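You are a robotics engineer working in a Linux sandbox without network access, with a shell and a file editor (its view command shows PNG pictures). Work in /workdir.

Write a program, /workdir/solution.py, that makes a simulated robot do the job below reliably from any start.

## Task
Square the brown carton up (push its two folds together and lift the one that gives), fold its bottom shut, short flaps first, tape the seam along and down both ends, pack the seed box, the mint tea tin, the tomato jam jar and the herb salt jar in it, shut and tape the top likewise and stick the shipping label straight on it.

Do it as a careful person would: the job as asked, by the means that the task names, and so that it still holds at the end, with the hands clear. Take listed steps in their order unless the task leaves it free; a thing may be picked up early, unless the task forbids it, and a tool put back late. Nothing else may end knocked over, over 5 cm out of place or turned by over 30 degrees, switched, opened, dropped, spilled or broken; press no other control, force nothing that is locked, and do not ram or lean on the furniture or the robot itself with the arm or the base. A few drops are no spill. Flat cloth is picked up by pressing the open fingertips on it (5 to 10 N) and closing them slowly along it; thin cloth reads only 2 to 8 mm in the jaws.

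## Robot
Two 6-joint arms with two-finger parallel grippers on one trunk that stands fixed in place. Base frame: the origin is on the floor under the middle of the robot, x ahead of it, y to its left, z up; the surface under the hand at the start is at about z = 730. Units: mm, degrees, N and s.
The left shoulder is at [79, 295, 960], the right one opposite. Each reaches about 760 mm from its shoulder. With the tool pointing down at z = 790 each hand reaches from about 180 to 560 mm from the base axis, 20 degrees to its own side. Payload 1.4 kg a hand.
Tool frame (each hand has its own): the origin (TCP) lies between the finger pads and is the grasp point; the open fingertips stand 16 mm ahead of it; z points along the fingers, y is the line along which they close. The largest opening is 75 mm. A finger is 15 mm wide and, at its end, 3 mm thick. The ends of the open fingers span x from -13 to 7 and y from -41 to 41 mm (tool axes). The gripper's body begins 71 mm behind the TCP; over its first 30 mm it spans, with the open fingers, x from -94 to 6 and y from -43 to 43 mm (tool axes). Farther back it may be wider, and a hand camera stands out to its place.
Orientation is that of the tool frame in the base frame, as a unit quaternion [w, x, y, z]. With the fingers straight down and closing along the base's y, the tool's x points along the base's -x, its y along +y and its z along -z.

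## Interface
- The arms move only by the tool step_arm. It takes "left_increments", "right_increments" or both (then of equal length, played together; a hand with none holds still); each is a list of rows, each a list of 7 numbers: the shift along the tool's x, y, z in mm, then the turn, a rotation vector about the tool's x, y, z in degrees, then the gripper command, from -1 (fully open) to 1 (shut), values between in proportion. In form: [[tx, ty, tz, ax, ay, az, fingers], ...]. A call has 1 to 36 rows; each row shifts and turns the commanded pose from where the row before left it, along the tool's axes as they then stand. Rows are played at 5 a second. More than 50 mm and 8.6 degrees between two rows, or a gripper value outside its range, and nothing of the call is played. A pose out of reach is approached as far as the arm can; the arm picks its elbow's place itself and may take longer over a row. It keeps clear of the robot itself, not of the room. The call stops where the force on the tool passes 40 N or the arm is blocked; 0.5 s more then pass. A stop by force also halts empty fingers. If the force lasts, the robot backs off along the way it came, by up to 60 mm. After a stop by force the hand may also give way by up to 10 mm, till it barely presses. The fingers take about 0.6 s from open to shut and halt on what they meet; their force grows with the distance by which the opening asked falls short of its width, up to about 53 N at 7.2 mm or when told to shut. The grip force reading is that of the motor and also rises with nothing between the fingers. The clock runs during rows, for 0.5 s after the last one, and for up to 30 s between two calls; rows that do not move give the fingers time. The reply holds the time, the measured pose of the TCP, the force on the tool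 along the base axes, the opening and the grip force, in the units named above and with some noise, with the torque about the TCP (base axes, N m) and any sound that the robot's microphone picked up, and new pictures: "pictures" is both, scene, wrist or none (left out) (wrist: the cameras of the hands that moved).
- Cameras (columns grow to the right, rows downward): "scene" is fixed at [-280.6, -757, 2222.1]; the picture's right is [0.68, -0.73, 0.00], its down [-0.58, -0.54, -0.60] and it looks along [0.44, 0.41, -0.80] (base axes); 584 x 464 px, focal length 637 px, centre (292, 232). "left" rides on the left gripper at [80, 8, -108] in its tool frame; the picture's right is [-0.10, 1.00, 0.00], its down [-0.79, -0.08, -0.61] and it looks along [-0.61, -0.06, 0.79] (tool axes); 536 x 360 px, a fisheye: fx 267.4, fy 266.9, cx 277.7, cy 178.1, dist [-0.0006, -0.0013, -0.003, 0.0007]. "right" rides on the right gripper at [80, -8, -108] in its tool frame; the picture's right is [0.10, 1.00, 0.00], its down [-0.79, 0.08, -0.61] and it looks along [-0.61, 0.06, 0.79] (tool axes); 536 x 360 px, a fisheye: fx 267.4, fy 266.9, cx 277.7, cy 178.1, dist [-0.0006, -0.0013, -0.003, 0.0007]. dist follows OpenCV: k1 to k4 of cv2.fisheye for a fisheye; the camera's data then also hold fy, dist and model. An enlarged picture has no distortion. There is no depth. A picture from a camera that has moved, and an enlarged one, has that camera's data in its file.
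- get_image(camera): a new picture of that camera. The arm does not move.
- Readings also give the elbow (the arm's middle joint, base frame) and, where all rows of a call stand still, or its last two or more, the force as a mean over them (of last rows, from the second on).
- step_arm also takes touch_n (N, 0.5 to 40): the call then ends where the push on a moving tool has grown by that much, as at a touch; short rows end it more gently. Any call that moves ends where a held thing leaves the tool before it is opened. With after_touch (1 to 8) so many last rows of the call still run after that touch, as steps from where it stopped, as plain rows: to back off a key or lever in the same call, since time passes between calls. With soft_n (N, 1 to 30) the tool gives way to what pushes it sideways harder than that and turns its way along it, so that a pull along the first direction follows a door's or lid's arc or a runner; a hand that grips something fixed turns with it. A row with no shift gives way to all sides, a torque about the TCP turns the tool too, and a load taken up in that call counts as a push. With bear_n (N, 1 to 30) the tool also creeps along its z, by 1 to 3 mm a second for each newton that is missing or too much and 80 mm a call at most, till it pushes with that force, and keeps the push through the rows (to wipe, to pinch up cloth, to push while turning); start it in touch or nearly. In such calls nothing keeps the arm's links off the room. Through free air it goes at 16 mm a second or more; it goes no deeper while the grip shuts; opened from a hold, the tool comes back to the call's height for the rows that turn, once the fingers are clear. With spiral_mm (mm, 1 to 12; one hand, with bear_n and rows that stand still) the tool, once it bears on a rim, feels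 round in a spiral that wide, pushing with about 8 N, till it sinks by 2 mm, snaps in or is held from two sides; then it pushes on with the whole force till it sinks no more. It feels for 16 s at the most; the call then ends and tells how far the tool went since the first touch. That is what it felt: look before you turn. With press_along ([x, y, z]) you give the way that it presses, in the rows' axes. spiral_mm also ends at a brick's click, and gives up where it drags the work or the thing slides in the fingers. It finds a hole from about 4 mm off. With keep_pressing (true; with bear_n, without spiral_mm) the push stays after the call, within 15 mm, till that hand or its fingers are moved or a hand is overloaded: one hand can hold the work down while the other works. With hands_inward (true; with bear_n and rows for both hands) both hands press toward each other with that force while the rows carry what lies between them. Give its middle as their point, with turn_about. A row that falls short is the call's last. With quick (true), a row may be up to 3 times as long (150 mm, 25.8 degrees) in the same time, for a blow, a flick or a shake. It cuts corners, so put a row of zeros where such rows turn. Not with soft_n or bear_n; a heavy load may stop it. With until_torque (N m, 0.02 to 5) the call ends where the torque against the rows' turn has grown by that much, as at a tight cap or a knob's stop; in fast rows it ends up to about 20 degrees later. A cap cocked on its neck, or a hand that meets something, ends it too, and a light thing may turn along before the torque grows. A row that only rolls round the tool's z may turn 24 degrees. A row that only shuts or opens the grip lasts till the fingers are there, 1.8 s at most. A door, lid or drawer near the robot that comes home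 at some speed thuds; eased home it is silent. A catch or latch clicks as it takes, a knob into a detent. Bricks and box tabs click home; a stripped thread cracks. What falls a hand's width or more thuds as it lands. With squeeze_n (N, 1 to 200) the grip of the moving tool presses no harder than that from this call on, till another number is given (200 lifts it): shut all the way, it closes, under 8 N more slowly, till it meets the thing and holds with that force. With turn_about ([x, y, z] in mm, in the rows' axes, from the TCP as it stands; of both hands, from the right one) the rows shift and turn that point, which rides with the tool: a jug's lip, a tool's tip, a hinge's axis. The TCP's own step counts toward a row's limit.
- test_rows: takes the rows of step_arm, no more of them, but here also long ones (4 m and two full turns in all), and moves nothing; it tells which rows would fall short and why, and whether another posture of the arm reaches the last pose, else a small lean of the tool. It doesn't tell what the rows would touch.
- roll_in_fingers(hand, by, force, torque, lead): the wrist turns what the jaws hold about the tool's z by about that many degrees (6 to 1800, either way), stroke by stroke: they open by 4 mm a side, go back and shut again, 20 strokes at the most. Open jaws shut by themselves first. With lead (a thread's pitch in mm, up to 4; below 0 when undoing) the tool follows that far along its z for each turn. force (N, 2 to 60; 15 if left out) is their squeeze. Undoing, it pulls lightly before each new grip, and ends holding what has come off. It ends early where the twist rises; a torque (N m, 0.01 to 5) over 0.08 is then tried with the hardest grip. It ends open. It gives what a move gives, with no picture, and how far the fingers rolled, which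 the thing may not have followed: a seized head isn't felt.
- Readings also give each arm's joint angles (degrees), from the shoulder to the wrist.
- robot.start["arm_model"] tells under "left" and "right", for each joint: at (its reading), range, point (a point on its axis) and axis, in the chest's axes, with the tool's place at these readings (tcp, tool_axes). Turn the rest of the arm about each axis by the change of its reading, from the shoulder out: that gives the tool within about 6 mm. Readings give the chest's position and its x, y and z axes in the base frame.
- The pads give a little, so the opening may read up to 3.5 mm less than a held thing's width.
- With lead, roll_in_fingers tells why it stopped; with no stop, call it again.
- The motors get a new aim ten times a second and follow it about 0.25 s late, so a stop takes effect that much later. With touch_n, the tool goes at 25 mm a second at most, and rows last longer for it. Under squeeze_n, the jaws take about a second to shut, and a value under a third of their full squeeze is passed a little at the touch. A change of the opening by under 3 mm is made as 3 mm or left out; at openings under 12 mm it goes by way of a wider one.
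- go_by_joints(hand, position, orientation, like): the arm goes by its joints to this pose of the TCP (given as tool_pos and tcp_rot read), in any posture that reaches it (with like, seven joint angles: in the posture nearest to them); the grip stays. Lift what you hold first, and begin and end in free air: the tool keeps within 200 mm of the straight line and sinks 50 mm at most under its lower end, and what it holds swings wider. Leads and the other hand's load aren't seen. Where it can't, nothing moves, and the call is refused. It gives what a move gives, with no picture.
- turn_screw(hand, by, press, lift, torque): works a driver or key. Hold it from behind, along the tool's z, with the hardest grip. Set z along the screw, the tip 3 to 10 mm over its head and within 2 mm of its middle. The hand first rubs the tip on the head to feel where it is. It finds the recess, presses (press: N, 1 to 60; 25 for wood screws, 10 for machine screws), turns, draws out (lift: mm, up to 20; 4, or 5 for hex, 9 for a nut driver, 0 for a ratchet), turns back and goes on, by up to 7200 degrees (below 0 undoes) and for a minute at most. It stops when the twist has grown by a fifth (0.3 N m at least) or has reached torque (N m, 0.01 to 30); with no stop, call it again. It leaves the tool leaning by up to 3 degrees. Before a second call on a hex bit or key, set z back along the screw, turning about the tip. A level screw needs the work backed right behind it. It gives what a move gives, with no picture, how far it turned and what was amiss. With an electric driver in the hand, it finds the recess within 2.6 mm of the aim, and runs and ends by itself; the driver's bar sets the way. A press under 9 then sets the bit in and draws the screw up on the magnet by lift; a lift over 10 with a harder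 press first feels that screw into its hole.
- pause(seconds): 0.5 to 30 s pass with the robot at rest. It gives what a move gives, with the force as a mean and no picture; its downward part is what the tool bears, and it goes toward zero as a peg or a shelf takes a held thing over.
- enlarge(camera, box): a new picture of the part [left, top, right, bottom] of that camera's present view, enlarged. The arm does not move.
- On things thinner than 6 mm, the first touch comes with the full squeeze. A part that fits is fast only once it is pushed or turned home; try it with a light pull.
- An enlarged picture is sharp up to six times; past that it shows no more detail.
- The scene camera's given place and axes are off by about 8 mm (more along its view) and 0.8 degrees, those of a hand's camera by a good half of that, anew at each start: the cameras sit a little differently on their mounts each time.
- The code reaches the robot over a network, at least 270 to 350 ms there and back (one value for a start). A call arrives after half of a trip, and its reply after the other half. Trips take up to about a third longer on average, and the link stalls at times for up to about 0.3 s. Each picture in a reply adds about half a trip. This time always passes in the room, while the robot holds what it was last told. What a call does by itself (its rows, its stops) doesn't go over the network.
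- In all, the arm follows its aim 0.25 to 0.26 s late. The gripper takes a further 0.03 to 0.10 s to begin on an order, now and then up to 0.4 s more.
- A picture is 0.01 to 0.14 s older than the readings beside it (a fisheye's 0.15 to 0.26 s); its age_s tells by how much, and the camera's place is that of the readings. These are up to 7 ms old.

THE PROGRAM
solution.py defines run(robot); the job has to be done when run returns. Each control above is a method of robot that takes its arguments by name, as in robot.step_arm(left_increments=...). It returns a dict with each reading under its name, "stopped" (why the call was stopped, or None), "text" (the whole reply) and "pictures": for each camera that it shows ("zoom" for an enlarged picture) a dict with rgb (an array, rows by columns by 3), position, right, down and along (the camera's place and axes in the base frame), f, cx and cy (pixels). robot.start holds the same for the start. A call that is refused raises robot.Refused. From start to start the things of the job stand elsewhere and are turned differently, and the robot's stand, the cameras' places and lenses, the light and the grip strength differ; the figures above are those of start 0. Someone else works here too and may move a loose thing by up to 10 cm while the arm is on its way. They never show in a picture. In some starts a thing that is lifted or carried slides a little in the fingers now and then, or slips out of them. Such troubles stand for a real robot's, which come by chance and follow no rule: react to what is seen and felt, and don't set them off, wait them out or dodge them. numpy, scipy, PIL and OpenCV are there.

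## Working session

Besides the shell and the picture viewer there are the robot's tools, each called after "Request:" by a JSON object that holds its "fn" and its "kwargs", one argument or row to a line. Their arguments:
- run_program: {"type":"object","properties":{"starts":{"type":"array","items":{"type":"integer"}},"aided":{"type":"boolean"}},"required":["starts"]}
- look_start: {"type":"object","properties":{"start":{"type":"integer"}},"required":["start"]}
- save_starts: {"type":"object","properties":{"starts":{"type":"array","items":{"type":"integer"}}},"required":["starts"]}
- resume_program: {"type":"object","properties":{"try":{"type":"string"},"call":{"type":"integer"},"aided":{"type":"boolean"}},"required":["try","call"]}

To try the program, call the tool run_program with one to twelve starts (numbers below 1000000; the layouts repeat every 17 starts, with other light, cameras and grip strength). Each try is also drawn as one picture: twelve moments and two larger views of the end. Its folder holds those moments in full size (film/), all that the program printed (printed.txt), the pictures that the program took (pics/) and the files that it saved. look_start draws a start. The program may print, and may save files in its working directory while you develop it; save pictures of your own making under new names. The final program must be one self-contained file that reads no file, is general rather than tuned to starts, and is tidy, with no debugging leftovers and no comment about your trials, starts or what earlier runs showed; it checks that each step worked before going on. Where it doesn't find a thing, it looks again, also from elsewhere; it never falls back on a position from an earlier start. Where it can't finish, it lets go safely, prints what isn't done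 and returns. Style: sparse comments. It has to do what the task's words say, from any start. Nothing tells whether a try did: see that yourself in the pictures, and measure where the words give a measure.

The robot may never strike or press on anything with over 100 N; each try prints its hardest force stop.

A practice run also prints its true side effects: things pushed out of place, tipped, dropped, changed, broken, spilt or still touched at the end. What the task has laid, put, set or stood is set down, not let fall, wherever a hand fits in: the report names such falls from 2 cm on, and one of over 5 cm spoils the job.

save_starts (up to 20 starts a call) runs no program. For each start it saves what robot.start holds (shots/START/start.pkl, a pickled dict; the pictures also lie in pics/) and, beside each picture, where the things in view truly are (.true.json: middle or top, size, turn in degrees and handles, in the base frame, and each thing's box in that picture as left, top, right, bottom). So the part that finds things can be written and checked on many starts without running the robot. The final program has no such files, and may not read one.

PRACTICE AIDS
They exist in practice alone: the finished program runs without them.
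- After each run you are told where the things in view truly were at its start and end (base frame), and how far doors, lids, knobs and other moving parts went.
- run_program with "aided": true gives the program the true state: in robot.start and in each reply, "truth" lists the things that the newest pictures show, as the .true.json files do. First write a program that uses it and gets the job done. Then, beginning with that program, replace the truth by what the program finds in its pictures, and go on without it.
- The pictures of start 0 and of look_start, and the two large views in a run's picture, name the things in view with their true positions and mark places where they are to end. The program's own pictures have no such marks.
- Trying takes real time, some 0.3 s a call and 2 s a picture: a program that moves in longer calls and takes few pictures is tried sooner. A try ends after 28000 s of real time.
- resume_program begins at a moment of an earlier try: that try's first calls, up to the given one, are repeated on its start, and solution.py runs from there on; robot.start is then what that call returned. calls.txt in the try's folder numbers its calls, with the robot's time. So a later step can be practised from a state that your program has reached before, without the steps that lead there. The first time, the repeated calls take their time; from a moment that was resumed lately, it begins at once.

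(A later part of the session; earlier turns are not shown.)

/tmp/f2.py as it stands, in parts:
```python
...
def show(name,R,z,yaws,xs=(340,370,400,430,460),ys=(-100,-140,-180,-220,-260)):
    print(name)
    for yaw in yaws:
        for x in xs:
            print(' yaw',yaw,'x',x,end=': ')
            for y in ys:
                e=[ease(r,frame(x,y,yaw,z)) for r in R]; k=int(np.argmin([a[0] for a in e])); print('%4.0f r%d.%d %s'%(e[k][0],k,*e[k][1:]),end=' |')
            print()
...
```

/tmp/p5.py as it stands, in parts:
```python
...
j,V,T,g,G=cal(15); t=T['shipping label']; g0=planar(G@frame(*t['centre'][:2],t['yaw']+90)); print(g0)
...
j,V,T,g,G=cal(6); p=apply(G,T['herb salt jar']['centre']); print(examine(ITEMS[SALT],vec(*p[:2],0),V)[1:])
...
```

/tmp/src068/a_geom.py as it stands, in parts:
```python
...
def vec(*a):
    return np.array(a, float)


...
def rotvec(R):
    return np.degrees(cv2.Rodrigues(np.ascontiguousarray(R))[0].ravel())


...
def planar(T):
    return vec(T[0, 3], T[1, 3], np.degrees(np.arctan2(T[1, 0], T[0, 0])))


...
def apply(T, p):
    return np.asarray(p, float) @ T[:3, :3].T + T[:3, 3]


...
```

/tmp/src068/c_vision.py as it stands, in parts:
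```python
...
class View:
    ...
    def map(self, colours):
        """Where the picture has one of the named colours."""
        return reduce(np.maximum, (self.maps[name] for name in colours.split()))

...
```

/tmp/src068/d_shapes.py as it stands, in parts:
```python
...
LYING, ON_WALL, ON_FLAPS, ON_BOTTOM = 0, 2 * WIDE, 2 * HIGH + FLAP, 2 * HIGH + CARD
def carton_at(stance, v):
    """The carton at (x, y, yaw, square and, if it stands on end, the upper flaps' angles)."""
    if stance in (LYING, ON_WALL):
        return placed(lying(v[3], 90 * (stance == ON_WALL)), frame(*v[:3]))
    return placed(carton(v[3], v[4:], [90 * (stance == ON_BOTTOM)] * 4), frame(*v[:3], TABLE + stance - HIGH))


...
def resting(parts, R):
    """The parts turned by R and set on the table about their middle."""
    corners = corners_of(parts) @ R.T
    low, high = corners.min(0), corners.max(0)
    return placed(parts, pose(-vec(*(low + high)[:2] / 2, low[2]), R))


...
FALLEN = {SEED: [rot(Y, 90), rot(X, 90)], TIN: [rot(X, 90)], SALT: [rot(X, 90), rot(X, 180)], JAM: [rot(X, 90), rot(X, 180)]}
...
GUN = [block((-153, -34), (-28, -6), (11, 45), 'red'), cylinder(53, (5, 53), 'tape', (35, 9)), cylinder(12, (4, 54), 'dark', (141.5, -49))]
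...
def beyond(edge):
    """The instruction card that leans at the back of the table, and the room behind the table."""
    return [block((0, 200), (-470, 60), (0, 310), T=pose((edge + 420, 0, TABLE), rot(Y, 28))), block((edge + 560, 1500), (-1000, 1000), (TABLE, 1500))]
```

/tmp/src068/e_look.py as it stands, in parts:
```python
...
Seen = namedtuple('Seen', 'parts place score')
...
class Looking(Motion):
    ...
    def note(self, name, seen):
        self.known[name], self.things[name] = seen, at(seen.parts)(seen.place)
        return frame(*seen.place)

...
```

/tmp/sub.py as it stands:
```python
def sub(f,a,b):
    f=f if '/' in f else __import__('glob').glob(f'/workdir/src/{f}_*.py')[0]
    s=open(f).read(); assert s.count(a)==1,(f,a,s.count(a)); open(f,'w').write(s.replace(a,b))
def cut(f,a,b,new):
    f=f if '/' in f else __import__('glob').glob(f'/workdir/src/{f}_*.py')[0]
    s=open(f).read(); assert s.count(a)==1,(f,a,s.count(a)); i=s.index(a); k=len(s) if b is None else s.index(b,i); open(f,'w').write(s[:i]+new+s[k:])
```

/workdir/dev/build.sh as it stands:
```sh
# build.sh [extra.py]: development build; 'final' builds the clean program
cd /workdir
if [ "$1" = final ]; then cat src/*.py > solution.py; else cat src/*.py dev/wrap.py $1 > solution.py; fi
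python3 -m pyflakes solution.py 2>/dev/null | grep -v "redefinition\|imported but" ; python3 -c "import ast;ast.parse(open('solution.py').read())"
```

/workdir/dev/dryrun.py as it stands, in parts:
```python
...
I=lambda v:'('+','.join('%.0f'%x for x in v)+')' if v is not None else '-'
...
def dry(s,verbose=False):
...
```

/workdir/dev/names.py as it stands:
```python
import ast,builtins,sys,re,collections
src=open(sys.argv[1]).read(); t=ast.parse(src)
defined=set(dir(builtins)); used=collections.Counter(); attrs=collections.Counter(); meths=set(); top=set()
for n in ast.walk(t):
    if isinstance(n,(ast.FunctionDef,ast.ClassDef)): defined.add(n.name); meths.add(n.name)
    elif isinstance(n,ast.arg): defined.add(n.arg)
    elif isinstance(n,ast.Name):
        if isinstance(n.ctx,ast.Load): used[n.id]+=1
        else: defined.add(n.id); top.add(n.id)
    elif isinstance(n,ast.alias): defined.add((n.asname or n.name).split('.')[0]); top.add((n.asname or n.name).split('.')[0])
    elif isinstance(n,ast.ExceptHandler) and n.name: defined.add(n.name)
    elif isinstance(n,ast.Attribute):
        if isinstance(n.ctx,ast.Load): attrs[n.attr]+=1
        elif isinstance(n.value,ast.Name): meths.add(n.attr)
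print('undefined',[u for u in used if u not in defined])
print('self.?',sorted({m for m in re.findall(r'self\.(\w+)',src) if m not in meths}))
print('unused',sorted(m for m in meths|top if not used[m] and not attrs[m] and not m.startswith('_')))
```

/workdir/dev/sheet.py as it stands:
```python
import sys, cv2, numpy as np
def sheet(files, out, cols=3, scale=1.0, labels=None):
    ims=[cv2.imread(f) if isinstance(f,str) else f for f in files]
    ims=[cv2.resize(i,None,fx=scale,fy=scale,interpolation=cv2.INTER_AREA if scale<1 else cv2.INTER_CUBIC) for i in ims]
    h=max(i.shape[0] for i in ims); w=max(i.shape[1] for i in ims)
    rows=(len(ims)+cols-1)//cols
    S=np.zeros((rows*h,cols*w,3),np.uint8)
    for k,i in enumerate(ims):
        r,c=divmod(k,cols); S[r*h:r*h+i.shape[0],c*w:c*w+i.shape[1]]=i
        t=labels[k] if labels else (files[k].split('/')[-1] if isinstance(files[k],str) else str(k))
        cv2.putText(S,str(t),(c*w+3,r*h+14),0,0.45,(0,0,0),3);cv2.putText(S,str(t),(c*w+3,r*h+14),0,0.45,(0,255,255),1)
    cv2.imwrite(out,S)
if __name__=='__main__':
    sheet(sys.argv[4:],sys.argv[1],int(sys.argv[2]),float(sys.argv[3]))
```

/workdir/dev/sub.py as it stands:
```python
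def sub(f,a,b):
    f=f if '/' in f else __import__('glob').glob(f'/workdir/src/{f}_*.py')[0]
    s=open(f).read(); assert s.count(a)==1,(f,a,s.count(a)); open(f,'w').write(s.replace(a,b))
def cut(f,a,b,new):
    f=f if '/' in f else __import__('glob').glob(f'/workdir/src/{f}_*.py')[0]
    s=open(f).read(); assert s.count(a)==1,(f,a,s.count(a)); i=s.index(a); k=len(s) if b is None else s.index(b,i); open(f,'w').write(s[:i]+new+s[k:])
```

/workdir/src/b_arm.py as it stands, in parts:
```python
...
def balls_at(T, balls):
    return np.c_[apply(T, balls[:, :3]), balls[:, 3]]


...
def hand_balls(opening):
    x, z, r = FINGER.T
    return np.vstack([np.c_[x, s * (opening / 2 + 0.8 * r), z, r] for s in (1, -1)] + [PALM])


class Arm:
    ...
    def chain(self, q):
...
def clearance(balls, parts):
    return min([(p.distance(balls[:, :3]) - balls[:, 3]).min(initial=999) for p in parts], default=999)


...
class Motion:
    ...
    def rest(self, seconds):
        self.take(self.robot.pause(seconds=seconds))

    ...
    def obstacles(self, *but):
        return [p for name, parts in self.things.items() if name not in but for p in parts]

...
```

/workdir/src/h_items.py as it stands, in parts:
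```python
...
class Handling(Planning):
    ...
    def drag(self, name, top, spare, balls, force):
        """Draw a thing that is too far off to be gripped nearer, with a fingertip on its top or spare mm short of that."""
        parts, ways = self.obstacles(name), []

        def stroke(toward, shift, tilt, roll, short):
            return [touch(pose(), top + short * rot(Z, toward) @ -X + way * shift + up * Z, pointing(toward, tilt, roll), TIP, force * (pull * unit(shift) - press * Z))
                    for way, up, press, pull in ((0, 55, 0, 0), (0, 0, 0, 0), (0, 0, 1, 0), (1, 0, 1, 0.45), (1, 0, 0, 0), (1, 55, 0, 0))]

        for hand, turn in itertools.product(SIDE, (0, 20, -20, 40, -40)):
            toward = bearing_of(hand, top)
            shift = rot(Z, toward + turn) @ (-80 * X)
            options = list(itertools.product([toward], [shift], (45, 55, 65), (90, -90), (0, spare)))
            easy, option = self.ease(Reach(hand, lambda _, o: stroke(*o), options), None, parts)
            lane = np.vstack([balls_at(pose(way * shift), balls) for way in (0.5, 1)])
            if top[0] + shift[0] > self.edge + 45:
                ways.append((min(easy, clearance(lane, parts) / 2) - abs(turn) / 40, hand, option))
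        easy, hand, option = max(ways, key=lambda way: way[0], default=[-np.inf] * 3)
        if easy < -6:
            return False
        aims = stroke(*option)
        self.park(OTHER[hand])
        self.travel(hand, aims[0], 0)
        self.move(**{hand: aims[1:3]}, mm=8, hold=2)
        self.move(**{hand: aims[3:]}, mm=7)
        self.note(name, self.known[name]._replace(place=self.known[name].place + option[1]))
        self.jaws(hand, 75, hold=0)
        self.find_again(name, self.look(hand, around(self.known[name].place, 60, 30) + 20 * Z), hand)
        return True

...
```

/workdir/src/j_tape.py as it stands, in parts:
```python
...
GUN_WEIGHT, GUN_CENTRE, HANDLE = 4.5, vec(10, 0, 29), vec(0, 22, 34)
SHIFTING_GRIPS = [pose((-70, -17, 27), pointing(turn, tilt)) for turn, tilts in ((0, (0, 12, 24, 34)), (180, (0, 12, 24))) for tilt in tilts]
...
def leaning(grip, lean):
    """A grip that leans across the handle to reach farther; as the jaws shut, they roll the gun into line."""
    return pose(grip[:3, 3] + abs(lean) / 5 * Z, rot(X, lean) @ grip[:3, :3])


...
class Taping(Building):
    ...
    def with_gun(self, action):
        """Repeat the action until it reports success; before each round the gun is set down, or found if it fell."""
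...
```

```bash
cd /workdir; cat > dev/gundry.py <<'EOF'
# kinematic dry run of the gun's recovery from landing poses
__name__='x'
import sys; ARGS=sys.argv[1:]; sys.argv=sys.argv[:1]
src=open('/workdir/dev/dryrun.py').read().split("    for name in ('settle'")[0]+"    return j,bad\n"
exec(src)
E,U,F,E2=resting(GUN,FALLEN['gun'][1]),resting(GUN,FALLEN['gun'][0]),GUN,resting(GUN,FALLEN['gun'][2])
CASES=[(0,233,-42,(508,-453,31),E,(596,-403,125)),(11,333,-84,(552,-493,6),F,(728,-510,83)),(12,273,-46,(479,-457,6),E,(664,-403,128)),(13,133,-98,(343,-515,22),F,(519,-522,112)),
(15,233,-138,(511,-459,-3),F,(692,-435,159)),(2,333,-146,(611,-517,-9),F,(648,-554,88)),(4,233,-139,(437,-549,4),F,(653,-573,101)),(5,328,-84,(539,-493,5),E,(631,-401,124)),(5,328,-84,(539,-493,5),E,(677,-508,105)),
(6,333,-97,(557,-456,-3),F,(778,-500,110)),(8,278,-134,(492,-544,8),F,(616,-581,61)),(8,278,-134,(492,-544,8),E,(618,-512,110)),(9,323,-175,(520,-559,26),F,(644,-557,51)),(9,323,-175,(520,-559,26),F,(621,-553,64)),
(4,233,-139,(437,-549,4),E,(500,-500,60)),(4,233,-139,(437,-549,4),U,(560,-480,100)),(4,233,-139,(437,-549,4),E2,(560,-480,100)),(4,233,-139,(437,-549,4),E,(450,-540,25)),(6,333,-97,(557,-456,-3),U,(700,-500,110))]
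for i in map(int,ARGS):
    s,edge,cy,home,shape,place=CASES[i]
    j,bad=dry(s); j.edge=edge; j.things['beyond']=beyond(edge); j.gun_home=vec(*home)
    j.top,j.box=ON_FLAPS,vec(np.clip(edge+170,400,480),min(cy-100,-130),37,90,47,87,50,87); j.things['carton']=carton_at(j.top,j.box)
    for a in j.arms.values(): a.read=a.cmd=a.chain(vec(-12,-12,100,75,90,0))[0]
    j.note('gun',Seen(shape,vec(*place),1)); out=[]; j.width=lambda h: 22
    def hook(name,show):
        f=getattr(j,name)
        def w(*a): r=f(*a); out.append(show(r,*a)); return r
        setattr(j,name,w)
    hook('take_gun',lambda r,g,lean,rest:'take'+I(rotvec(g[:3,:3]))+' lean%d->'%lean+I(planar(rest))+I(rest[2,:3]*10))
    hook('drag',lambda r,*a:'drag%d'%r+I(j.known['gun'].place))
    def found():
        R=j.gun_rest; up=R[2,:3]; k=max(range(4),key=lambda k:[F,U,E,E2][k][0].T[2,:3]@up-0.3*(k==1)-0.3*(k>1 and abs(up[2])>0.6)); P=[F,U,E,E2][k]
        j.note('gun',Seen(P,vec(*apply(R,GUN_CENTRE)[:2],planar(R)[2]),1)); out.append('fell'+'FUEe'[k])
    j.look_for_gun=found; t=time.time()
    try: j.with_gun(j.fetch_gun)
    except Trouble as e: out.append(str(e))
    print(i,I(place),I(shape[0].T[2,:3]*10),'cpu%.0f'%(time.time()-t),*out[:8]); print('     ',*[f'{w}/{k}{v:.0f}' for (w,k),v in bad.items() if k!='rgun'],flush=True)
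EOF
(python3 dev/gundry.py 0 2 4 6 8 10 12 14 16 18 > /tmp/o1 2>&1 & python3 dev/gundry.py 1 3 5 7 9 11 13 15 17 > /tmp/o2 2>&1; wait); cat /tmp/o1 /tmp/o2 | cut -c1-420
python3 - <<'EOF'
exec(open('/workdir/dev/off.py').read())
for g in SHIFTING_GRIPS: print([int(clearance(balls_at(leaning(g,l),hand_balls(50)),GUN[1:])) for l in (0,12,-12,22,-22)])
EOF
```

```text
0 (596,-403,125) (4,-9,0) cpu2 take(0,180,0) lean12->(524,-414,80)(0,0,10) take(180,-0,-0) lean0->(524,-414,80)(0,0,10)
     
2 (664,-403,128) (4,-9,0) cpu6 drag1(597,-447,128) take(179,-0,-19) lean22->(474,-446,40)(0,0,10) take(180,-0,-0) lean0->(474,-446,40)(0,0,10)
     
Mishap: the tape gun is out of reach
Mishap: the tape gun is out of reach
Mishap: the tape gun is out of reach
Mishap: the tape gun is out of reach
Mishap: the tape gun is out of reach
Mishap: the tape gun is out of reach
Mishap: the tape gun is out of reach
Mishap: the tape gun is out of reach
Mishap: the tape gun is out of reach
Mishap: the tape gun is out of reach
Mishap: the tape gun is out of reach
Mishap: the tape gun is out of reach
Mishap: the tape gun is out of reach
Mishap: the tape gun is out of reach
Mishap: the tape gun is out of reach
Mishap: the tape gun is out of reach
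Mishap: the tape gun is out of reach
Mishap: the tape gun is out of reach
4 (692,-435,159) (0,0,10) cpu27 drag0(692,-435,159) drag0(692,-435,159) drag0(692,-435,159) drag0(692,-435,159) drag0(692,-435,159) drag0(692,-435,159) drag0(692,-435,159) drag0(692,-435,159)
     
6 (653,-573,101) (0,0,10) cpu7 drag1(573,-569,101) drag1(496,-589,101) take(176,-0,-37) lean-12->(453,-531,72)(0,0,10) take(180,-0,-0) lean0->(453,-531,72)(0,0,10)
     
8 (677,-508,105) (4,-9,0) cpu3 take(0,168,0) lean12->(562,-450,48)(0,0,10) take(180,-0,-0) lean0->(562,-450,48)(0,0,10)
     
10 (616,-581,61) (0,0,10) cpu5 drag1(536,-576,61) take(0,180,0) lean-12->(486,-562,48)(0,0,10) take(180,-0,-0) lean0->(486,-562,48)(0,0,10)
     
12 (644,-557,51) (0,0,10) cpu6 drag1(569,-584,51) take(0,168,0) lean-22->(519,-557,32)(0,0,10) take(180,-0,-0) lean0->(519,-557,32)(0,0,10)
     
14 (500,-500,60) (4,-9,0) cpu2 take(0,180,0) lean22->(488,-504,56)(0,0,10) take(180,-0,-0) lean0->(488,-504,56)(0,0,10)
      where:6/rreach-2
16 (560,-480,100) (1,10,0) cpu4 drag0(560,-480,100) take(90,0,0) lean-22->(344,-574,40)(0,7,7) fellF take(0,180,0) lean0->(372,-568,40)(0,0,10) take(180,-0,-0) lean0->(372,-568,40)(0,0,10)
      where:6/rreach-0
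18 (700,-500,110) (0,0,-10) cpu13 drag1(620,-508,110) take(0,-30,0) lean-22->(520,-490,-115)(4,-9,-2) fellE take(0,127,127) lean12->(460,-506,-60)(0,-7,7) fellF take(0,180,0) lean0->(492,-472,40)(0,0,10) take(180,-0,-0) lean0->(492,-472,40)(0,0,10)
     
1 (728,-510,83) (0,0,10) cpu7 drag1(648,-517,83) drag1(568,-521,83) take(0,180,0) lean-22->(511,-477,64)(0,0,10) take(180,-0,-0) lean0->(511,-477,64)(0,0,10)
     
3 (519,-522,112) (0,0,10) cpu1 take(179,-0,-19) lean-22->(343,-514,24)(0,0,10) take(180,-0,-0) lean0->(343,-514,24)(0,0,10)
     
5 (648,-554,88) (0,0,10) cpu5 drag1(573,-581,88) take(176,-0,-37) lean-22->(480,-526,64)(0,0,10) take(180,-0,-0) lean0->(480,-526,64)(0,0,10)
     
7 (631,-401,124) (4,-9,0) cpu2 take(0,180,0) lean12->(534,-482,40)(0,0,10) take(180,-0,-0) lean0->(534,-482,40)(0,0,10)
     
9 (778,-500,110) (0,0,10) cpu8 drag1(700,-481,110) drag1(629,-516,110) drag1(549,-518,110) take(176,-0,-37) lean-12->(516,-467,64)(0,0,10) take(180,-0,-0) lean0->(516,-467,64)(0,0,10)
     
11 (618,-512,110) (4,-9,0) cpu3 take(0,180,0) lean12->(511,-469,64)(0,0,10) take(180,-0,-0) lean0->(511,-469,64)(0,0,10)
     
13 (621,-553,64) (0,0,10) cpu6 drag1(541,-552,64) take(0,168,0) lean-12->(515,-523,48)(0,0,10) take(180,-0,-0) lean0->(515,-523,48)(0,0,10)
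      where:6/rcart-19 where:6/rreach-0
15 (560,-480,100) (0,0,-10) cpu5 take(0,-30,0) lean0->(333,-498,-55)(4,-9,-2) fellE take(0,127,127) lean0->(338,-592,-80)(0,-7,7) fellF take(0,180,0) lean0->(346,-545,16)(0,0,10) take(180,-0,-0) lean0->(346,-545,16)(0,0,10)
     
17 (450,-540,25) (4,-9,0) cpu2 take(0,180,0) lean22->(464,-540,32)(0,0,10) take(180,-0,-0) lean0->(464,-540,32)(0,0,10)
     
[6, 10, 6, 15, 0]
[16, 20, 15, 25, 14]
[26, 30, 24, 33, 24]
[34, 36, 33, 37, 32]
[44, 44, 44, 44, 44]
[38, 38, 38, 41, 38]
[29, 30, 29, 28, 28]
```

```bash
cd /workdir; python3 - <<'EOF'
exec(open('/tmp/sub.py').read())
sub('h',"parts, ways = self.obstacles(name), []","parts, ways = self.obstacles(name, 'beyond'), []")
EOF
python3 dev/gundry.py 4 | cut -c1-400; cat dev/dr.sh; sh dev/dr.sh 6 8 9 11 12 15 2 16
```

```text
4 (692,-435,159) (0,0,10) cpu13 drag1(621,-472,159) drag1(547,-502,159) drag1(467,-497,159) take(179,-0,-19) lean0->(476,-445,40)(0,0,10) take(180,-0,-0) lean0->(476,-445,40)(0,0,10)
      where:6/rcart-21
# dr.sh N..: dry runs, two at a time, without the expected item contacts
cd /workdir; echo $@ | tr ' ' '\n' | OMP_NUM_THREADS=1 xargs -P2 -I{} sh -c 'python3 dev/dryrun.py {} > /tmp/dr{}.txt 2>&1'
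for s in $@; do cat /tmp/dr$s.txt; done | sed -E 's/(transfer|let_loose|set_down):[0-9]+\/[lr](toma|seed|mint|herb|table)-[0-9]+ ?//g; s/[a-z_]+:[0-9]+\/([lr]jump-[0-9]+|[lr]reach-0|rcart-[0-9]) ?//g; s/take_gun:[0-9]+\/rgun-1[0-9] ?//; s/take_label:[0-9]+\/llabe-[0-6] ?//g'
6 clock 1269 cpu 74 translto |0 slide |1 |2 true_ |3 settl(500,-135,41) shift |4 settl(500,-135,16) |5 settl(470,-165,8) translse transrse translmi transrmi transrto translhe transrhe |6 settl(485,-165,0) |7 settl(500,-105,41) |8 shift |9 |10
    lay_tape:2068/arms-5 lay_tape:2071/arms-3 6 1 
8 clock 1257 cpu 67 translse translto |0 |1 |2 true_ |3 settl(440,-165,36) shift |4 |5 settl(440,-165,8) translse transrse translmi transrmi transrto translhe transrhe |6 settl(440,-195,-8) |7 settl(470,-135,36) |8 shift |9 |10
    transfer:1441/llabe-3 set_down:1458/llabe-1 0 0 0 lay_tape:2068/arms-3 
9 clock 1317 cpu 88 translto translse |0 |1 |2 true_ |3 settl(440,-165,36) shift |4 |5 settl(440,-165,8) translse transrse translmi transrmi translto transrto translhe transrhe |6 settl(440,-195,-8) |7 settl(470,-135,36) |8 shift |9 settl(440,-135,40) |10
    0 0 0 lay_tape:2068/arms-3 
11 clock 1294 cpu 106 translto |0 |1 |2 true_ |3 settl(500,-135,41) shift |4 settl(500,-135,16) |5 settl(470,-165,8) draw_ draw_ translse transrse translmi transrmi transrto translhe transrhe |6 settl(485,-165,0) |7 settl(500,-105,41) |8 shift |9 |10
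    lay_tape:2068/arms-5 lay_tape:2071/arms-3 drag:1499/lseed-17 drag:1500/lseed-10 transfer:1441/llabe-7 6 1 
12 clock 1236 cpu 89 translmi |0 |1 |2 true_ |3 settl(440,-165,36) shift |4 |5 settl(440,-165,8) translse transrse translmi transrmi transrto translhe transrhe |6 settl(440,-195,-8) |7 settl(470,-135,36) |8 shift |9 |10
    0 0 0 lay_tape:2068/arms-3 
15 clock 1293 cpu 87 translto translse |0 slide |1 |2 true_ |3 settl(425,-135,36) shift |4 settl(425,-135,16) |5 translse transrse translmi transrmi transrto translhe transrhe |6 settl(425,-195,-8) |7 settl(425,-150,31) |8 shift |9 |10
    lay_tape:2068/arms-8 lay_tape:2071/arms-3 
2 clock 1377 cpu 102 translmi translto |0 slide |1 |2 true_ |3 settl(500,-135,41) shift |4 settl(500,-135,16) |5 settl(470,-165,8) draw_ draw_ translse transrse translmi transrmi translto transrto translhe transrhe |6 settl(485,-165,0) |7 settl(500,-105,41) |8 shift |9 |10
    drag_flat:1639/ltable-12 lay_tape:2068/arms-5 lay_tape:2071/arms-3 drag:1499/lseed-17 drag:1499/llabe-2 drag:1500/llabe-2 drag:1500/lseed-11 drag:1500/lherb-7 6 1 
16 clock 1285 cpu 80 translse |0 slide |1 |2 true_ |3 settl(425,-165,36) shift |4 settl(425,-165,16) |5 translse transrse translmi transrmi transrto transrhe |6 settl(425,-195,-8) |7 settl(425,-150,31) |8 shift |9 |10
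    
```

```bash
cd /workdir; cat /tmp/t.py; sh dev/build.sh /tmp/t.py; python3 dev/names.py solution.py | head; cp -r src /tmp/src069
```

```text
def run(robot): develop(robot, shots=('ends',))
undefined []
self.? []
unused ['copy', 'glob', 'load_log', 'persistent_id', 'persistent_load', 'sys']
```

Request:
{"fn": "run_program", "kwargs": {
  "starts": [34,36,37,39,40,42,43,45,46,47,49,50],
  "aided": false
}}

```text
start 34: the program ran to its end; ended at 1513 s after 481 calls; force stops 0; side effects: none; picture: runs/069_start34/film.png
truly, at the start (base frame, mm): brown carton middle [470.0, -60.0, 732.0], turned -80.0 degrees; seed box middle [288.0, 249.0, 745.0], turned -76.0 degrees; brown carton inside top [426.0, -67.0, 813.0], turned -80.0 degrees; mint tea tin middle [390.0, 373.0, 762.0], turned -130.0 degrees; tomato jam jar middle [469.0, 135.0, 761.0], turned -78.0 degrees; herb salt jar middle [366.0, 252.0, 759.0], turned -85.0 degrees; shipping label middle [591.0, 244.0, 805.0], turned -64.0 degrees; brown carton left bottom flap middle [378.0, -39.0, 738.0], turned to 0.0 degrees (shut 90.0, open 0.0); brown carton front bottom flap middle [380.0, -75.0, 732.0], turned to 0.0 degrees (shut 90.0, open 0.0); brown carton left wall middle [465.0, -25.0, 738.0], turned to 2.0 degrees (shut 90.0, open 0.0); brown carton back bottom flap middle [407.0, -232.0, 741.0], turned to 0.0 degrees (shut 90.0, open 0.0); brown carton left top flap middle [551.0, -10.0, 738.0], turned to 0.0 degrees (shut 90.0, open 0.0); label feeder middle [615.0, 255.0, 767.0], turned -64.0 degrees; brown carton front top flap middle [560.0, -44.0, 732.0], turned to 0.0 degrees (shut 90.0, open 0.0); brown carton back wall middle [497.0, -217.0, 741.0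], turned to 178.0 degrees (shut 90.0, open 0.0); brown carton back top flap middle [587.0, -202.0, 741.0], turned to 0.0 degrees (shut 90.0, open 0.0)
truly, at the end (base frame, mm): brown carton middle [520.0, -88.0, 782.0], turned -54.0 degrees; shipping label middle [430.0, -161.0, 835.0], turned -145.0 degrees; brown carton back top flap middle [418.0, -156.0, 833.0], turned to 90.0 degrees (shut 90.0, open 0.0); brown carton back wall middle [385.0, -179.0, 782.0], turned to 88.5 degrees (shut 90.0, open 0.0); brown carton right top flap middle [498.0, -195.0, 829.0], turned to 89.8 degrees (shut 90.0, open 0.0); brown carton left top flap middle [407.0, -72.0, 829.0], turned to 89.8 degrees (shut 90.0, open 0.0); brown carton right wall middle [520.0, -229.0, 782.0], turned to 91.5 degrees (shut 90.0, open 0.0); brown carton front top flap middle [487.0, -111.0, 833.0], turned to 90.1 degrees (shut 90.0, open 0.0); red tape gun middle [484.0, -472.0, 759.0], turned 28.0 degrees; brown carton back bottom flap middle [418.0, -156.0, 732.0], turned to 90.0 degrees (shut 90.0, open 0.0); brown carton left wall middle [384.0, -39.0, 782.0], turned to 91.5 degrees (shut 90.0, open 0.0); label feeder middle [615.0, 255.0, 767.0], turned -64.0 degrees; wooden tray middle [430.0, 646.0, 747.0], turned -90.0 degrees
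truly, parts that move: brown carton left bottom flap turns from 90 (shut) to 0 (open) degrees: 0 at the start, 0 to 109.1 on the way, 89.7 at the end; brown carton front bottom flap turns from 90 (shut) to 0 (open) degrees: 0 at the start, -18.2 to 90.3 on the way, 90 at the end; brown carton left wall turns from 90 (shut) to 0 (open) degrees: 2 at the start, 2 to 135 on the way, 91.5 at the end; brown carton back bottom flap turns from 90 (shut) to 0 (open) degrees: 0 at the start, -17.6 to 90.3 on the way, 90 at the end; brown carton left top flap turns from 90 (shut) to 0 (open) degrees: 0 at the start, 0 to 102 on the way, 89.8 at the end; brown carton front top flap turns from 90 (shut) to 0 (open) degrees: 0 at the start, -9.5 to 90.3 on the way, 90.1 at the end; brown carton back wall turns from 90 (shut) to 0 (open) degrees: 178 at the start, 45 to 178 on the way, 88.5 at the end; brown carton back top flap turns from 90 (shut) to 0 (open) degrees: 0 at the start, -8.7 to 90.2 on the way, 90 at the end
0:0 1:142 2:260 3:324 4:450 5:639 6:727 7:1061 8:1216 9:1380 10:1403 END
t1512 real 4174 cpu 155

start 36: the program ran to its end; ended at 1231 s after 382 calls; force stops 0; side effects: none; picture: runs/069_start36/film.png
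truly, at the start (base frame, mm): brown carton middle [514.0, -158.0, 732.0], turned -96.0 degrees; seed box middle [716.0, -10.0, 745.0], turned 98.0 degrees; brown carton inside top [470.0, -154.0, 813.0], turned -96.0 degrees; mint tea tin middle [402.0, 155.0, 762.0], turned 0.0 degrees; tomato jam jar middle [510.0, 41.0, 761.0], turned 177.0 degrees; herb salt jar middle [521.0, 170.0, 759.0], turned 111.0 degrees; shipping label middle [698.0, 140.0, 805.0], turned -116.0 degrees; brown carton left bottom flap middle [431.0, -114.0, 738.0], turned to 0.0 degrees (shut 90.0, open 0.0); brown carton front bottom flap middle [423.0, -149.0, 732.0], turned to 0.0 degrees (shut 90.0, open 0.0); brown carton back bottom flap middle [407.0, -308.0, 741.0], turned to 0.0 degrees (shut 90.0, open 0.0); brown carton left wall middle [518.0, -123.0, 738.0], turned to 2.0 degrees (shut 90.0, open 0.0); brown carton right bottom flap middle [408.0, -343.0, 735.0], turned to -0.0 degrees (shut 90.0, open 0.0); brown carton back wall middle [498.0, -317.0, 741.0], turned to 178.0 degrees (shut 90.0, open 0.0); wooden tray middle [530.0, 546.0, 747.0], turned -90.0 degrees; brown carton right wall middle [495.0, -352.0, 735.0], turned to 2.0 degrees (shut 90.0, open 0.0); brown carton left top flap middle [605.0, -132.0, 738.0], turned to 0.0 degrees (shut 90.0, open 0.0)
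truly, at the end (base frame, mm): brown carton middle [548.0, -163.0, 782.0], turned -82.0 degrees; seed box middle [579.0, 51.0, 745.0], turned 68.0 degrees; brown carton inside top [467.0, -174.0, 738.0], turned -82.0 degrees; mint tea tin middle [402.0, 155.0, 762.0], turned 0.0 degrees; tomato jam jar middle [446.0, 248.0, 761.0], turned 95.0 degrees; herb salt jar middle [521.0, 170.0, 759.0], turned 111.0 degrees; shipping label middle [698.0, 140.0, 805.0], turned -116.0 degrees; brown carton right top flap middle [482.0, -290.0, 870.0], turned to 0.0 degrees (shut 90.0, open 0.0); brown carton back top flap middle [385.0, -185.0, 874.0], turned to -1.4 degrees (shut 90.0, open 0.0); wooden tray middle [530.0, 546.0, 747.0], turned -90.0 degrees
truly, parts that move: brown carton left bottom flap turns from 90 (shut) to 0 (open) degrees: 0 at the start, 0 to 111.5 on the way, 89.7 at the end; brown carton front bottom flap turns from 90 (shut) to 0 (open) degrees: 0 at the start, -0.8 to 90.3 on the way, 90 at the end; brown carton back bottom flap turns from 90 (shut) to 0 (open) degrees: 0 at the start, -17.8 to 90.3 on the way, 89.9 at the end; brown carton left wall turns from 90 (shut) to 0 (open) degrees: 2 at the start, 2 to 135 on the way, 89.8 at the end; brown carton right bottom flap turns from 90 (shut) to 0 (open) degrees: -0 at the start, -0 to 111.1 on the way, 89.7 at the end; brown carton back wall turns from 90 (shut) to 0 (open) degrees: 178 at the start, 45 to 178 on the way, 90.2 at the end; brown carton right wall turns from 90 (shut) to 0 (open) degrees: 2 at the start, 2 to 135 on the way, 89.8 at the end; brown carton left top flap turns from 90 (shut) to 0 (open) degrees: 0 at the start, 0 to 0 on the way, -0 at the end
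0:0 1:142 2:283 3:340 4:467 5:662 6:744 Traceback (most recent call last):
  File "solution.py", line 2322, in develop
    step()
    ~~~~^^
  File "solution.py", line 1861, in fill
    self.pack()
    ~~~~~~~~~^^
  File "solution.py", line 1601, in pack
    self.bring(name, choose)
    ~~~~~~~~~~^^^^^^^^^^^^^^
  File "solution.py", line 1528, in bring
    raise Trouble(f'the {name} could not be moved')
<run_path>.Trouble: the seed box could not be moved

t1230 real 3178 cpu 163

start 37: the program ran to its end; ended at 1576 s after 510 calls; force stops 0; side effects: none; picture: runs/069_start37/film.png
truly, at the start (base frame, mm): brown carton middle [360.0, -37.0, 732.0], turned -90.0 degrees; seed box middle [362.0, 190.0, 745.0], turned 49.0 degrees; brown carton inside top [315.0, -37.0, 813.0], turned -90.0 degrees; mint tea tin middle [224.0, 257.0, 762.0], turned -140.0 degrees; tomato jam jar middle [217.0, 124.0, 761.0], turned 69.0 degrees; herb salt jar middle [380.0, 317.0, 759.0], turned 9.0 degrees; shipping label middle [495.0, 228.0, 805.0], turned -90.0 degrees; brown carton front bottom flap middle [269.0, -37.0, 732.0], turned to 0.0 degrees (shut 90.0, open 0.0); brown carton left bottom flap middle [273.0, -2.0, 738.0], turned to 0.0 degrees (shut 90.0, open 0.0); brown carton left wall middle [360.0, -2.0, 738.0], turned to 2.0 degrees (shut 90.0, open 0.0); brown carton back bottom flap middle [269.0, -197.0, 741.0], turned to 0.0 degrees (shut 90.0, open 0.0); brown carton back wall middle [360.0, -197.0, 741.0], turned to 178.0 degrees (shut 90.0, open 0.0); brown carton right bottom flap middle [273.0, -232.0, 735.0], turned to -0.0 degrees (shut 90.0, open 0.0); brown carton right wall middle [360.0, -232.0, 735.0], turned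 to 2.0 degrees (shut 90.0, open 0.0); brown carton left top flap middle [447.0, -2.0, 738.0], turned to 0.0 degrees (shut 90.0, open 0.0); brown carton front top flap middle [451.0, -37.0, 732.0], turned to 0.0 degrees (shut 90.0, open 0.0)
truly, at the end (base frame, mm): brown carton middle [514.0, -63.0, 782.0], turned -56.0 degrees; shipping label middle [418.0, -135.0, 835.0], turned -147.0 degrees; brown carton back top flap middle [411.0, -132.0, 833.0], turned to 90.0 degrees (shut 90.0, open 0.0); red tape gun middle [390.0, -450.0, 759.0], turned 4.0 degrees; brown carton back wall middle [378.0, -155.0, 782.0], turned to 90.1 degrees (shut 90.0, open 0.0); brown carton right top flap middle [488.0, -172.0, 829.0], turned to 89.8 degrees (shut 90.0, open 0.0); brown carton right wall middle [511.0, -206.0, 782.0], turned to 89.9 degrees (shut 90.0, open 0.0); brown carton front top flap middle [480.0, -86.0, 833.0], turned to 90.1 degrees (shut 90.0, open 0.0); brown carton left top flap middle [403.0, -46.0, 829.0], turned to 89.8 degrees (shut 90.0, open 0.0); label feeder middle [521.0, 228.0, 767.0], turned -90.0 degrees; brown carton back bottom flap middle [411.0, -132.0, 732.0], turned to 90.0 degrees (shut 90.0, open 0.0); brown carton left wall middle [380.0, -12.0, 782.0], turned to 89.9 degrees (shut 90.0, open 0.0); wooden tray middle [380.0, 646.0, 747.0], turned -90.0 degrees
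truly, parts that move: brown carton front bottom flap turns from 90 (shut) to 0 (open) degrees: 0 at the start, 0 to 90.3 on the way, 90 at the end; brown carton left bottom flap turns from 90 (shut) to 0 (open) degrees: 0 at the start, 0 to 111.9 on the way, 89.7 at the end; brown carton left wall turns from 90 (shut) to 0 (open) degrees: 2 at the start, 2 to 135 on the way, 89.9 at the end; brown carton back bottom flap turns from 90 (shut) to 0 (open) degrees: 0 at the start, -16.2 to 90.3 on the way, 90 at the end; brown carton back wall turns from 90 (shut) to 0 (open) degrees: 178 at the start, 45 to 178 on the way, 90.1 at the end; brown carton right bottom flap turns from 90 (shut) to 0 (open) degrees: -0 at the start, -0 to 107.4 on the way, 89.7 at the end; brown carton right wall turns from 90 (shut) to 0 (open) degrees: 2 at the start, 2 to 135 on the way, 89.9 at the end; brown carton left top flap turns from 90 (shut) to 0 (open) degrees: 0 at the start, 0 to 96.8 on the way, 89.8 at the end
0:0 1:79 2:220 3:273 4:402 5:586 6:674 7:1001 8:1160 9:1453 10:1476 END
t1576 real 4391 cpu 138

start 39: the program ran to its end; ended at 1724 s after 524 calls; force stops 2, the hardest at 47 N; side effects: none; picture: runs/069_start39/film.png
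truly, at the start (base frame, mm): brown carton middle [510.0, -87.0, 732.0], turned -90.0 degrees; seed box middle [560.0, 273.0, 745.0], turned 175.0 degrees; brown carton inside top [465.0, -87.0, 813.0], turned -90.0 degrees; mint tea tin middle [405.0, 245.0, 762.0], turned 32.0 degrees; tomato jam jar middle [416.0, 142.0, 761.0], turned -158.0 degrees; herb salt jar middle [670.0, 65.0, 759.0], turned -66.0 degrees; shipping label middle [645.0, 178.0, 805.0], turned -90.0 degrees; brown carton left bottom flap middle [423.0, -52.0, 738.0], turned to 0.0 degrees (shut 90.0, open 0.0); brown carton front bottom flap middle [419.0, -87.0, 732.0], turned to 0.0 degrees (shut 90.0, open 0.0); brown carton back bottom flap middle [419.0, -247.0, 741.0], turned to 0.0 degrees (shut 90.0, open 0.0); brown carton left wall middle [510.0, -52.0, 738.0], turned to 2.0 degrees (shut 90.0, open 0.0); brown carton back wall middle [510.0, -247.0, 741.0], turned to 178.0 degrees (shut 90.0, open 0.0); brown carton left top flap middle [597.0, -52.0, 738.0], turned to 0.0 degrees (shut 90.0, open 0.0); brown carton front top flap middle [601.0, -87.0, 732.0], turned to 0.0 degrees (shut 90.0, open 0.0)
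truly, at the end (base frame, mm): brown carton middle [489.0, -119.0, 782.0], turned -86.0 degrees; seed box middle [462.0, -124.0, 759.0], turned 85.0 degrees; mint tea tin middle [407.0, -115.0, 766.0], turned 94.0 degrees; tomato jam jar middle [416.0, -195.0, 768.0], turned -170.0 degrees; herb salt jar middle [381.0, 57.0, 759.0], turned -120.0 degrees; shipping label middle [645.0, 178.0, 805.0], turned -90.0 degrees; brown carton right top flap middle [418.0, -282.0, 823.0], turned to -99.2 degrees (shut 90.0, open 0.0); brown carton back top flap middle [325.0, -131.0, 874.0], turned to -1.2 degrees (shut 90.0, open 0.0); brown carton right wall middle [415.0, -242.0, 783.0], turned to 89.8 degrees (shut 90.0, open 0.0); brown carton back wall middle [326.0, -131.0, 783.0], turned to 90.2 degrees (shut 90.0, open 0.0); brown carton front top flap middle [488.0, -119.0, 874.0], turned to 1.4 degrees (shut 90.0, open 0.0); brown carton right bottom flap middle [413.0, -201.0, 736.0], turned to 89.7 degrees (shut 90.0, open 0.0); brown carton left top flap middle [402.0, -46.0, 844.0], turned to 69.2 degrees (shut 90.0, open 0.0); red tape gun middle [536.0, -485.0, 759.0], turned 56.0 degrees; brown carton left wall middle [400.0, -8.0, 783.0], turned to 89.8 degrees (shut 90.0, open 0.0); brown carton left bottom flap middle [402.0, -49.0, 736.0], turned to 89.7 degrees (shut 90.0, open 0.0)
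truly, parts that move: brown carton left bottom flap turns from 90 (shut) to 0 (open) degrees: 0 at the start, 0 to 109.5 on the way, 89.7 at the end; brown carton front bottom flap turns from 90 (shut) to 0 (open) degrees: 0 at the start, 0 to 90.3 on the way, 89.8 at the end; brown carton back bottom flap turns from 90 (shut) to 0 (open) degrees: 0 at the start, -8.8 to 90.3 on the way, 89.8 at the end; brown carton left wall turns from 90 (shut) to 0 (open) degrees: 2 at the start, 2 to 135 on the way, 89.8 at the end; brown carton back wall turns from 90 (shut) to 0 (open) degrees: 178 at the start, 45 to 178 on the way, 90.2 at the end; brown carton left top flap turns from 90 (shut) to 0 (open) degrees: 0 at the start, 0 to 71.7 on the way, 69.2 at the end; brown carton front top flap turns from 90 (shut) to 0 (open) degrees: 0 at the start, -10.8 to 1.9 on the way, 1.4 at the end; brown carton back top flap turns from 90 (shut) to 0 (open) degrees: 0 at the start, -10.6 to 2.5 on the way, -1.2 at the end
0:0 1:158 2:240 3:297 4:418 Mishap: the jaws read 0.0 mm
5:784 6:923 herb salt jar: stopped in row 19 (right hand): the force on the tool passed its limit at 47 N (the readings are from after the stop); the commanded pose is now the measured one
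herb salt jar: stopped in row 20 (right hand): the force on the tool passed its limit at 42 N (the readings are from after the stop); the commanded pose is now the measured one
y", line 1319, in locate_standing
    return self.locate(*((self.top, g) for g in guesses), hands=hands)
           ~~~~~~~~~~~^^^^^^^^^^^^^^^^^^^^^^^^^^^^^^^^^^^^^^^^^^^^^^^^
  File "solution.py", line 2266, in wrapped
    try: r = f(*a, **k)
             ~^^^^^^^^^
  File "solution.py", line 1313, in locate
    raise Trouble('the carton is not as it should be')
<run_path>.Trouble: the carton is not as it should be

t1724 real 4537 cpu 297

start 40: the program ran to its end; ended at 1035 s after 396 calls; force stops 0; side effects: none; picture: runs/069_start40/film.png
truly, at the start (base frame, mm): brown carton middle [468.0, -93.0, 732.0], turned -74.0 degrees; seed box middle [647.0, 27.0, 745.0], turned 126.0 degrees; brown carton inside top [425.0, -105.0, 813.0], turned -74.0 degrees; mint tea tin middle [450.0, 218.0, 762.0], turned -144.0 degrees; tomato jam jar middle [411.0, 108.0, 761.0], turned -159.0 degrees; herb salt jar middle [570.0, 338.0, 759.0], turned -17.0 degrees; shipping label middle [651.0, 180.0, 805.0], turned -92.0 degrees; brown carton left bottom flap middle [374.0, -84.0, 738.0], turned to 0.0 degrees (shut 90.0, open 0.0); brown carton front bottom flap middle [380.0, -118.0, 732.0], turned to 0.0 degrees (shut 90.0, open 0.0); brown carton left wall middle [458.0, -59.0, 738.0], turned to 2.0 degrees (shut 90.0, open 0.0); brown carton back bottom flap middle [426.0, -272.0, 741.0], turned to 0.0 degrees (shut 90.0, open 0.0); brown carton left top flap middle [542.0, -34.0, 738.0], turned to 0.0 degrees (shut 90.0, open 0.0); brown carton right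 bottom flap middle [439.0, -304.0, 735.0], turned to -0.0 degrees (shut 90.0, open 0.0); brown carton back wall middle [513.0, -246.0, 741.0], turned to 178.0 degrees (shut 90.0, open 0.0); brown carton front top flap middle [556.0, -67.0, 732.0], turned to 0.0 degrees (shut 90.0, open 0.0); brown carton right wall middle [523.0, -280.0, 735.0], turned to 2.0 degrees (shut 90.0, open 0.0)
truly, at the end (base frame, mm): brown carton middle [652.0, -141.0, 861.0], turned -4.0 degrees; seed box middle [674.0, 78.0, 745.0], turned 153.0 degrees; brown carton inside top [657.0, -59.0, 906.0], turned -4.0 degrees; mint tea tin middle [450.0, 218.0, 762.0], turned -144.0 degrees; tomato jam jar middle [369.0, 199.0, 761.0], turned 158.0 degrees; herb salt jar middle [570.0, 338.0, 759.0], turned -17.0 degrees; shipping label middle [651.0, 180.0, 805.0], turned -92.0 degrees; red tape gun middle [518.0, -473.0, 759.0], turned 40.0 degrees; brown carton left wall middle [541.0, -51.0, 861.0], turned to 89.8 degrees (shut 90.0, open 0.0); brown carton left bottom flap middle [581.0, -54.0, 908.0], turned to 89.7 degrees (shut 90.0, open 0.0)
truly, parts that move: brown carton left bottom flap turns from 90 (shut) to 0 (open) degrees: 0 at the start, 0 to 106.7 on the way, 89.7 at the end; brown carton front bottom flap turns from 90 (shut) to 0 (open) degrees: 0 at the start, -0.6 to 90.3 on the way, 90 at the end; brown carton left wall turns from 90 (shut) to 0 (open) degrees: 2 at the start, 2 to 135 on the way, 89.8 at the end; brown carton back bottom flap turns from 90 (shut) to 0 (open) degrees: 0 at the start, -16.9 to 90.3 on the way, 89.8 at the end; brown carton left top flap turns from 90 (shut) to 0 (open) degrees: 0 at the start, 0 to 0.2 on the way, 0.2 at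 the end; brown carton right bottom flap turns from 90 (shut) to 0 (open) degrees: -0 at the start, -0 to 110.6 on the way, 89.7 at the end; brown carton back wall turns from 90 (shut) to 0 (open) degrees: 178 at the start, 45 to 178 on the way, 90.2 at the end; brown carton front top flap turns from 90 (shut) to 0 (open) degrees: 0 at the start, -4 to 17.8 on the way, 3.4 at the end
0:0 1:136 2:246 3:298 4:463 5:657 6:802 Mishap: the left arm has no free way
Traceback (most recent call last):
  File "solution.py", line 2322, in develop
    step()
    ~~~~^^
  File "solution.py", line 1861, in fill
    self.pack()
    ~~~~~~~~~^^
  File "solution.py", line 1601, in pack
    self.bring(name, choose)
    ~~~~~~~~~~^^^^^^^^^^^^^^
  File "solution.py", line 1528, in bring
    raise Trouble(f'the {name} could not be moved')
<run_path>.Trouble: the seed box could not be moved

t1034 real 2789 cpu 116

start 42: the program ran to its end; ended at 1496 s after 507 calls; force stops 9, the hardest at 51 N; side effects: none; picture: runs/069_start42/film.png
truly, at the start (base frame, mm): seed box middle [498.0, 88.0, 745.0], turned 154.0 degrees; brown carton inside top [415.0, -137.0, 813.0], turned -90.0 degrees; mint tea tin middle [384.0, 212.0, 762.0], turned -20.0 degrees; tomato jam jar middle [361.0, 18.0, 761.0], turned 155.0 degrees; herb salt jar middle [469.0, 184.0, 759.0], turned -72.0 degrees; shipping label middle [595.0, 128.0, 805.0], turned -90.0 degrees; brown carton left bottom flap middle [373.0, -102.0, 738.0], turned to 0.0 degrees (shut 90.0, open 0.0); brown carton front bottom flap middle [369.0, -137.0, 732.0], turned to 0.0 degrees (shut 90.0, open 0.0); brown carton left wall middle [460.0, -102.0, 738.0], turned to 2.0 degrees (shut 90.0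, open 0.0); brown carton back bottom flap middle [369.0, -297.0, 741.0], turned to 0.0 degrees (shut 90.0, open 0.0); brown carton right bottom flap middle [373.0, -332.0, 735.0], turned to -0.0 degrees (shut 90.0, open 0.0); brown carton back wall middle [460.0, -297.0, 741.0], turned to 178.0 degrees (shut 90.0, open 0.0); brown carton left top flap middle [547.0, -102.0, 738.0], turned to 0.0 degrees (shut 90.0, open 0.0); brown carton front top flap middle [551.0, -137.0, 732.0], turned to 0.0 degrees (shut 90.0, open 0.0); brown carton right wall middle [460.0, -332.0, 735.0], turned to 2.0 degrees (shut 90.0, open 0.0); label feeder middle [621.0, 128.0, 767.0], turned -90.0 degrees
truly, at the end (base frame, mm): brown carton middle [580.0, -165.0, 782.0], turned -95.0 degrees; seed box middle [554.0, -161.0, 750.0], turned 85.0 degrees; mint tea tin middle [457.0, -130.0, 768.0], turned -157.0 degrees; tomato jam jar middle [489.0, -228.0, 768.0], turned 123.0 degrees; herb salt jar middle [489.0, -179.0, 757.0], turned -91.0 degrees; shipping label middle [595.0, 128.0, 805.0], turned -90.0 degrees; brown carton right top flap middle [488.0, -273.0, 870.0], turned to 1.4 degrees (shut 90.0, open 0.0); brown carton back top flap middle [418.0, -150.0, 874.0], turned to 0.9 degrees (shut 90.0, open 0.0); brown carton right wall middle [488.0, -274.0, 782.0], turned to 90.0 degrees (shut 90.0, open 0.0); brown carton back wall middle [417.0, -150.0, 782.0], turned to 90.0 degrees (shut 90.0, open 0.0); brown carton front top flap middle [559.0, -163.0, 868.0], turned to 31.0 degrees (shut 90.0, open 0.0); brown carton right bottom flap middle [492.0, -233.0, 735.0], turned to 89.7 degrees (shut 90.0, open 0.0); red tape gun middle [486.0, -541.0, 759.0], turned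 31.0 degrees; brown carton left top flap middle [505.0, -81.0, 833.0], turned to 84.9 degrees (shut 90.0, open 0.0); brown carton back bottom flap middle [457.0, -153.0, 732.0], turned to 90.0 degrees (shut 90.0, open 0.0); wooden tray middle [480.0, 546.0, 747.0], turned -90.0 degrees
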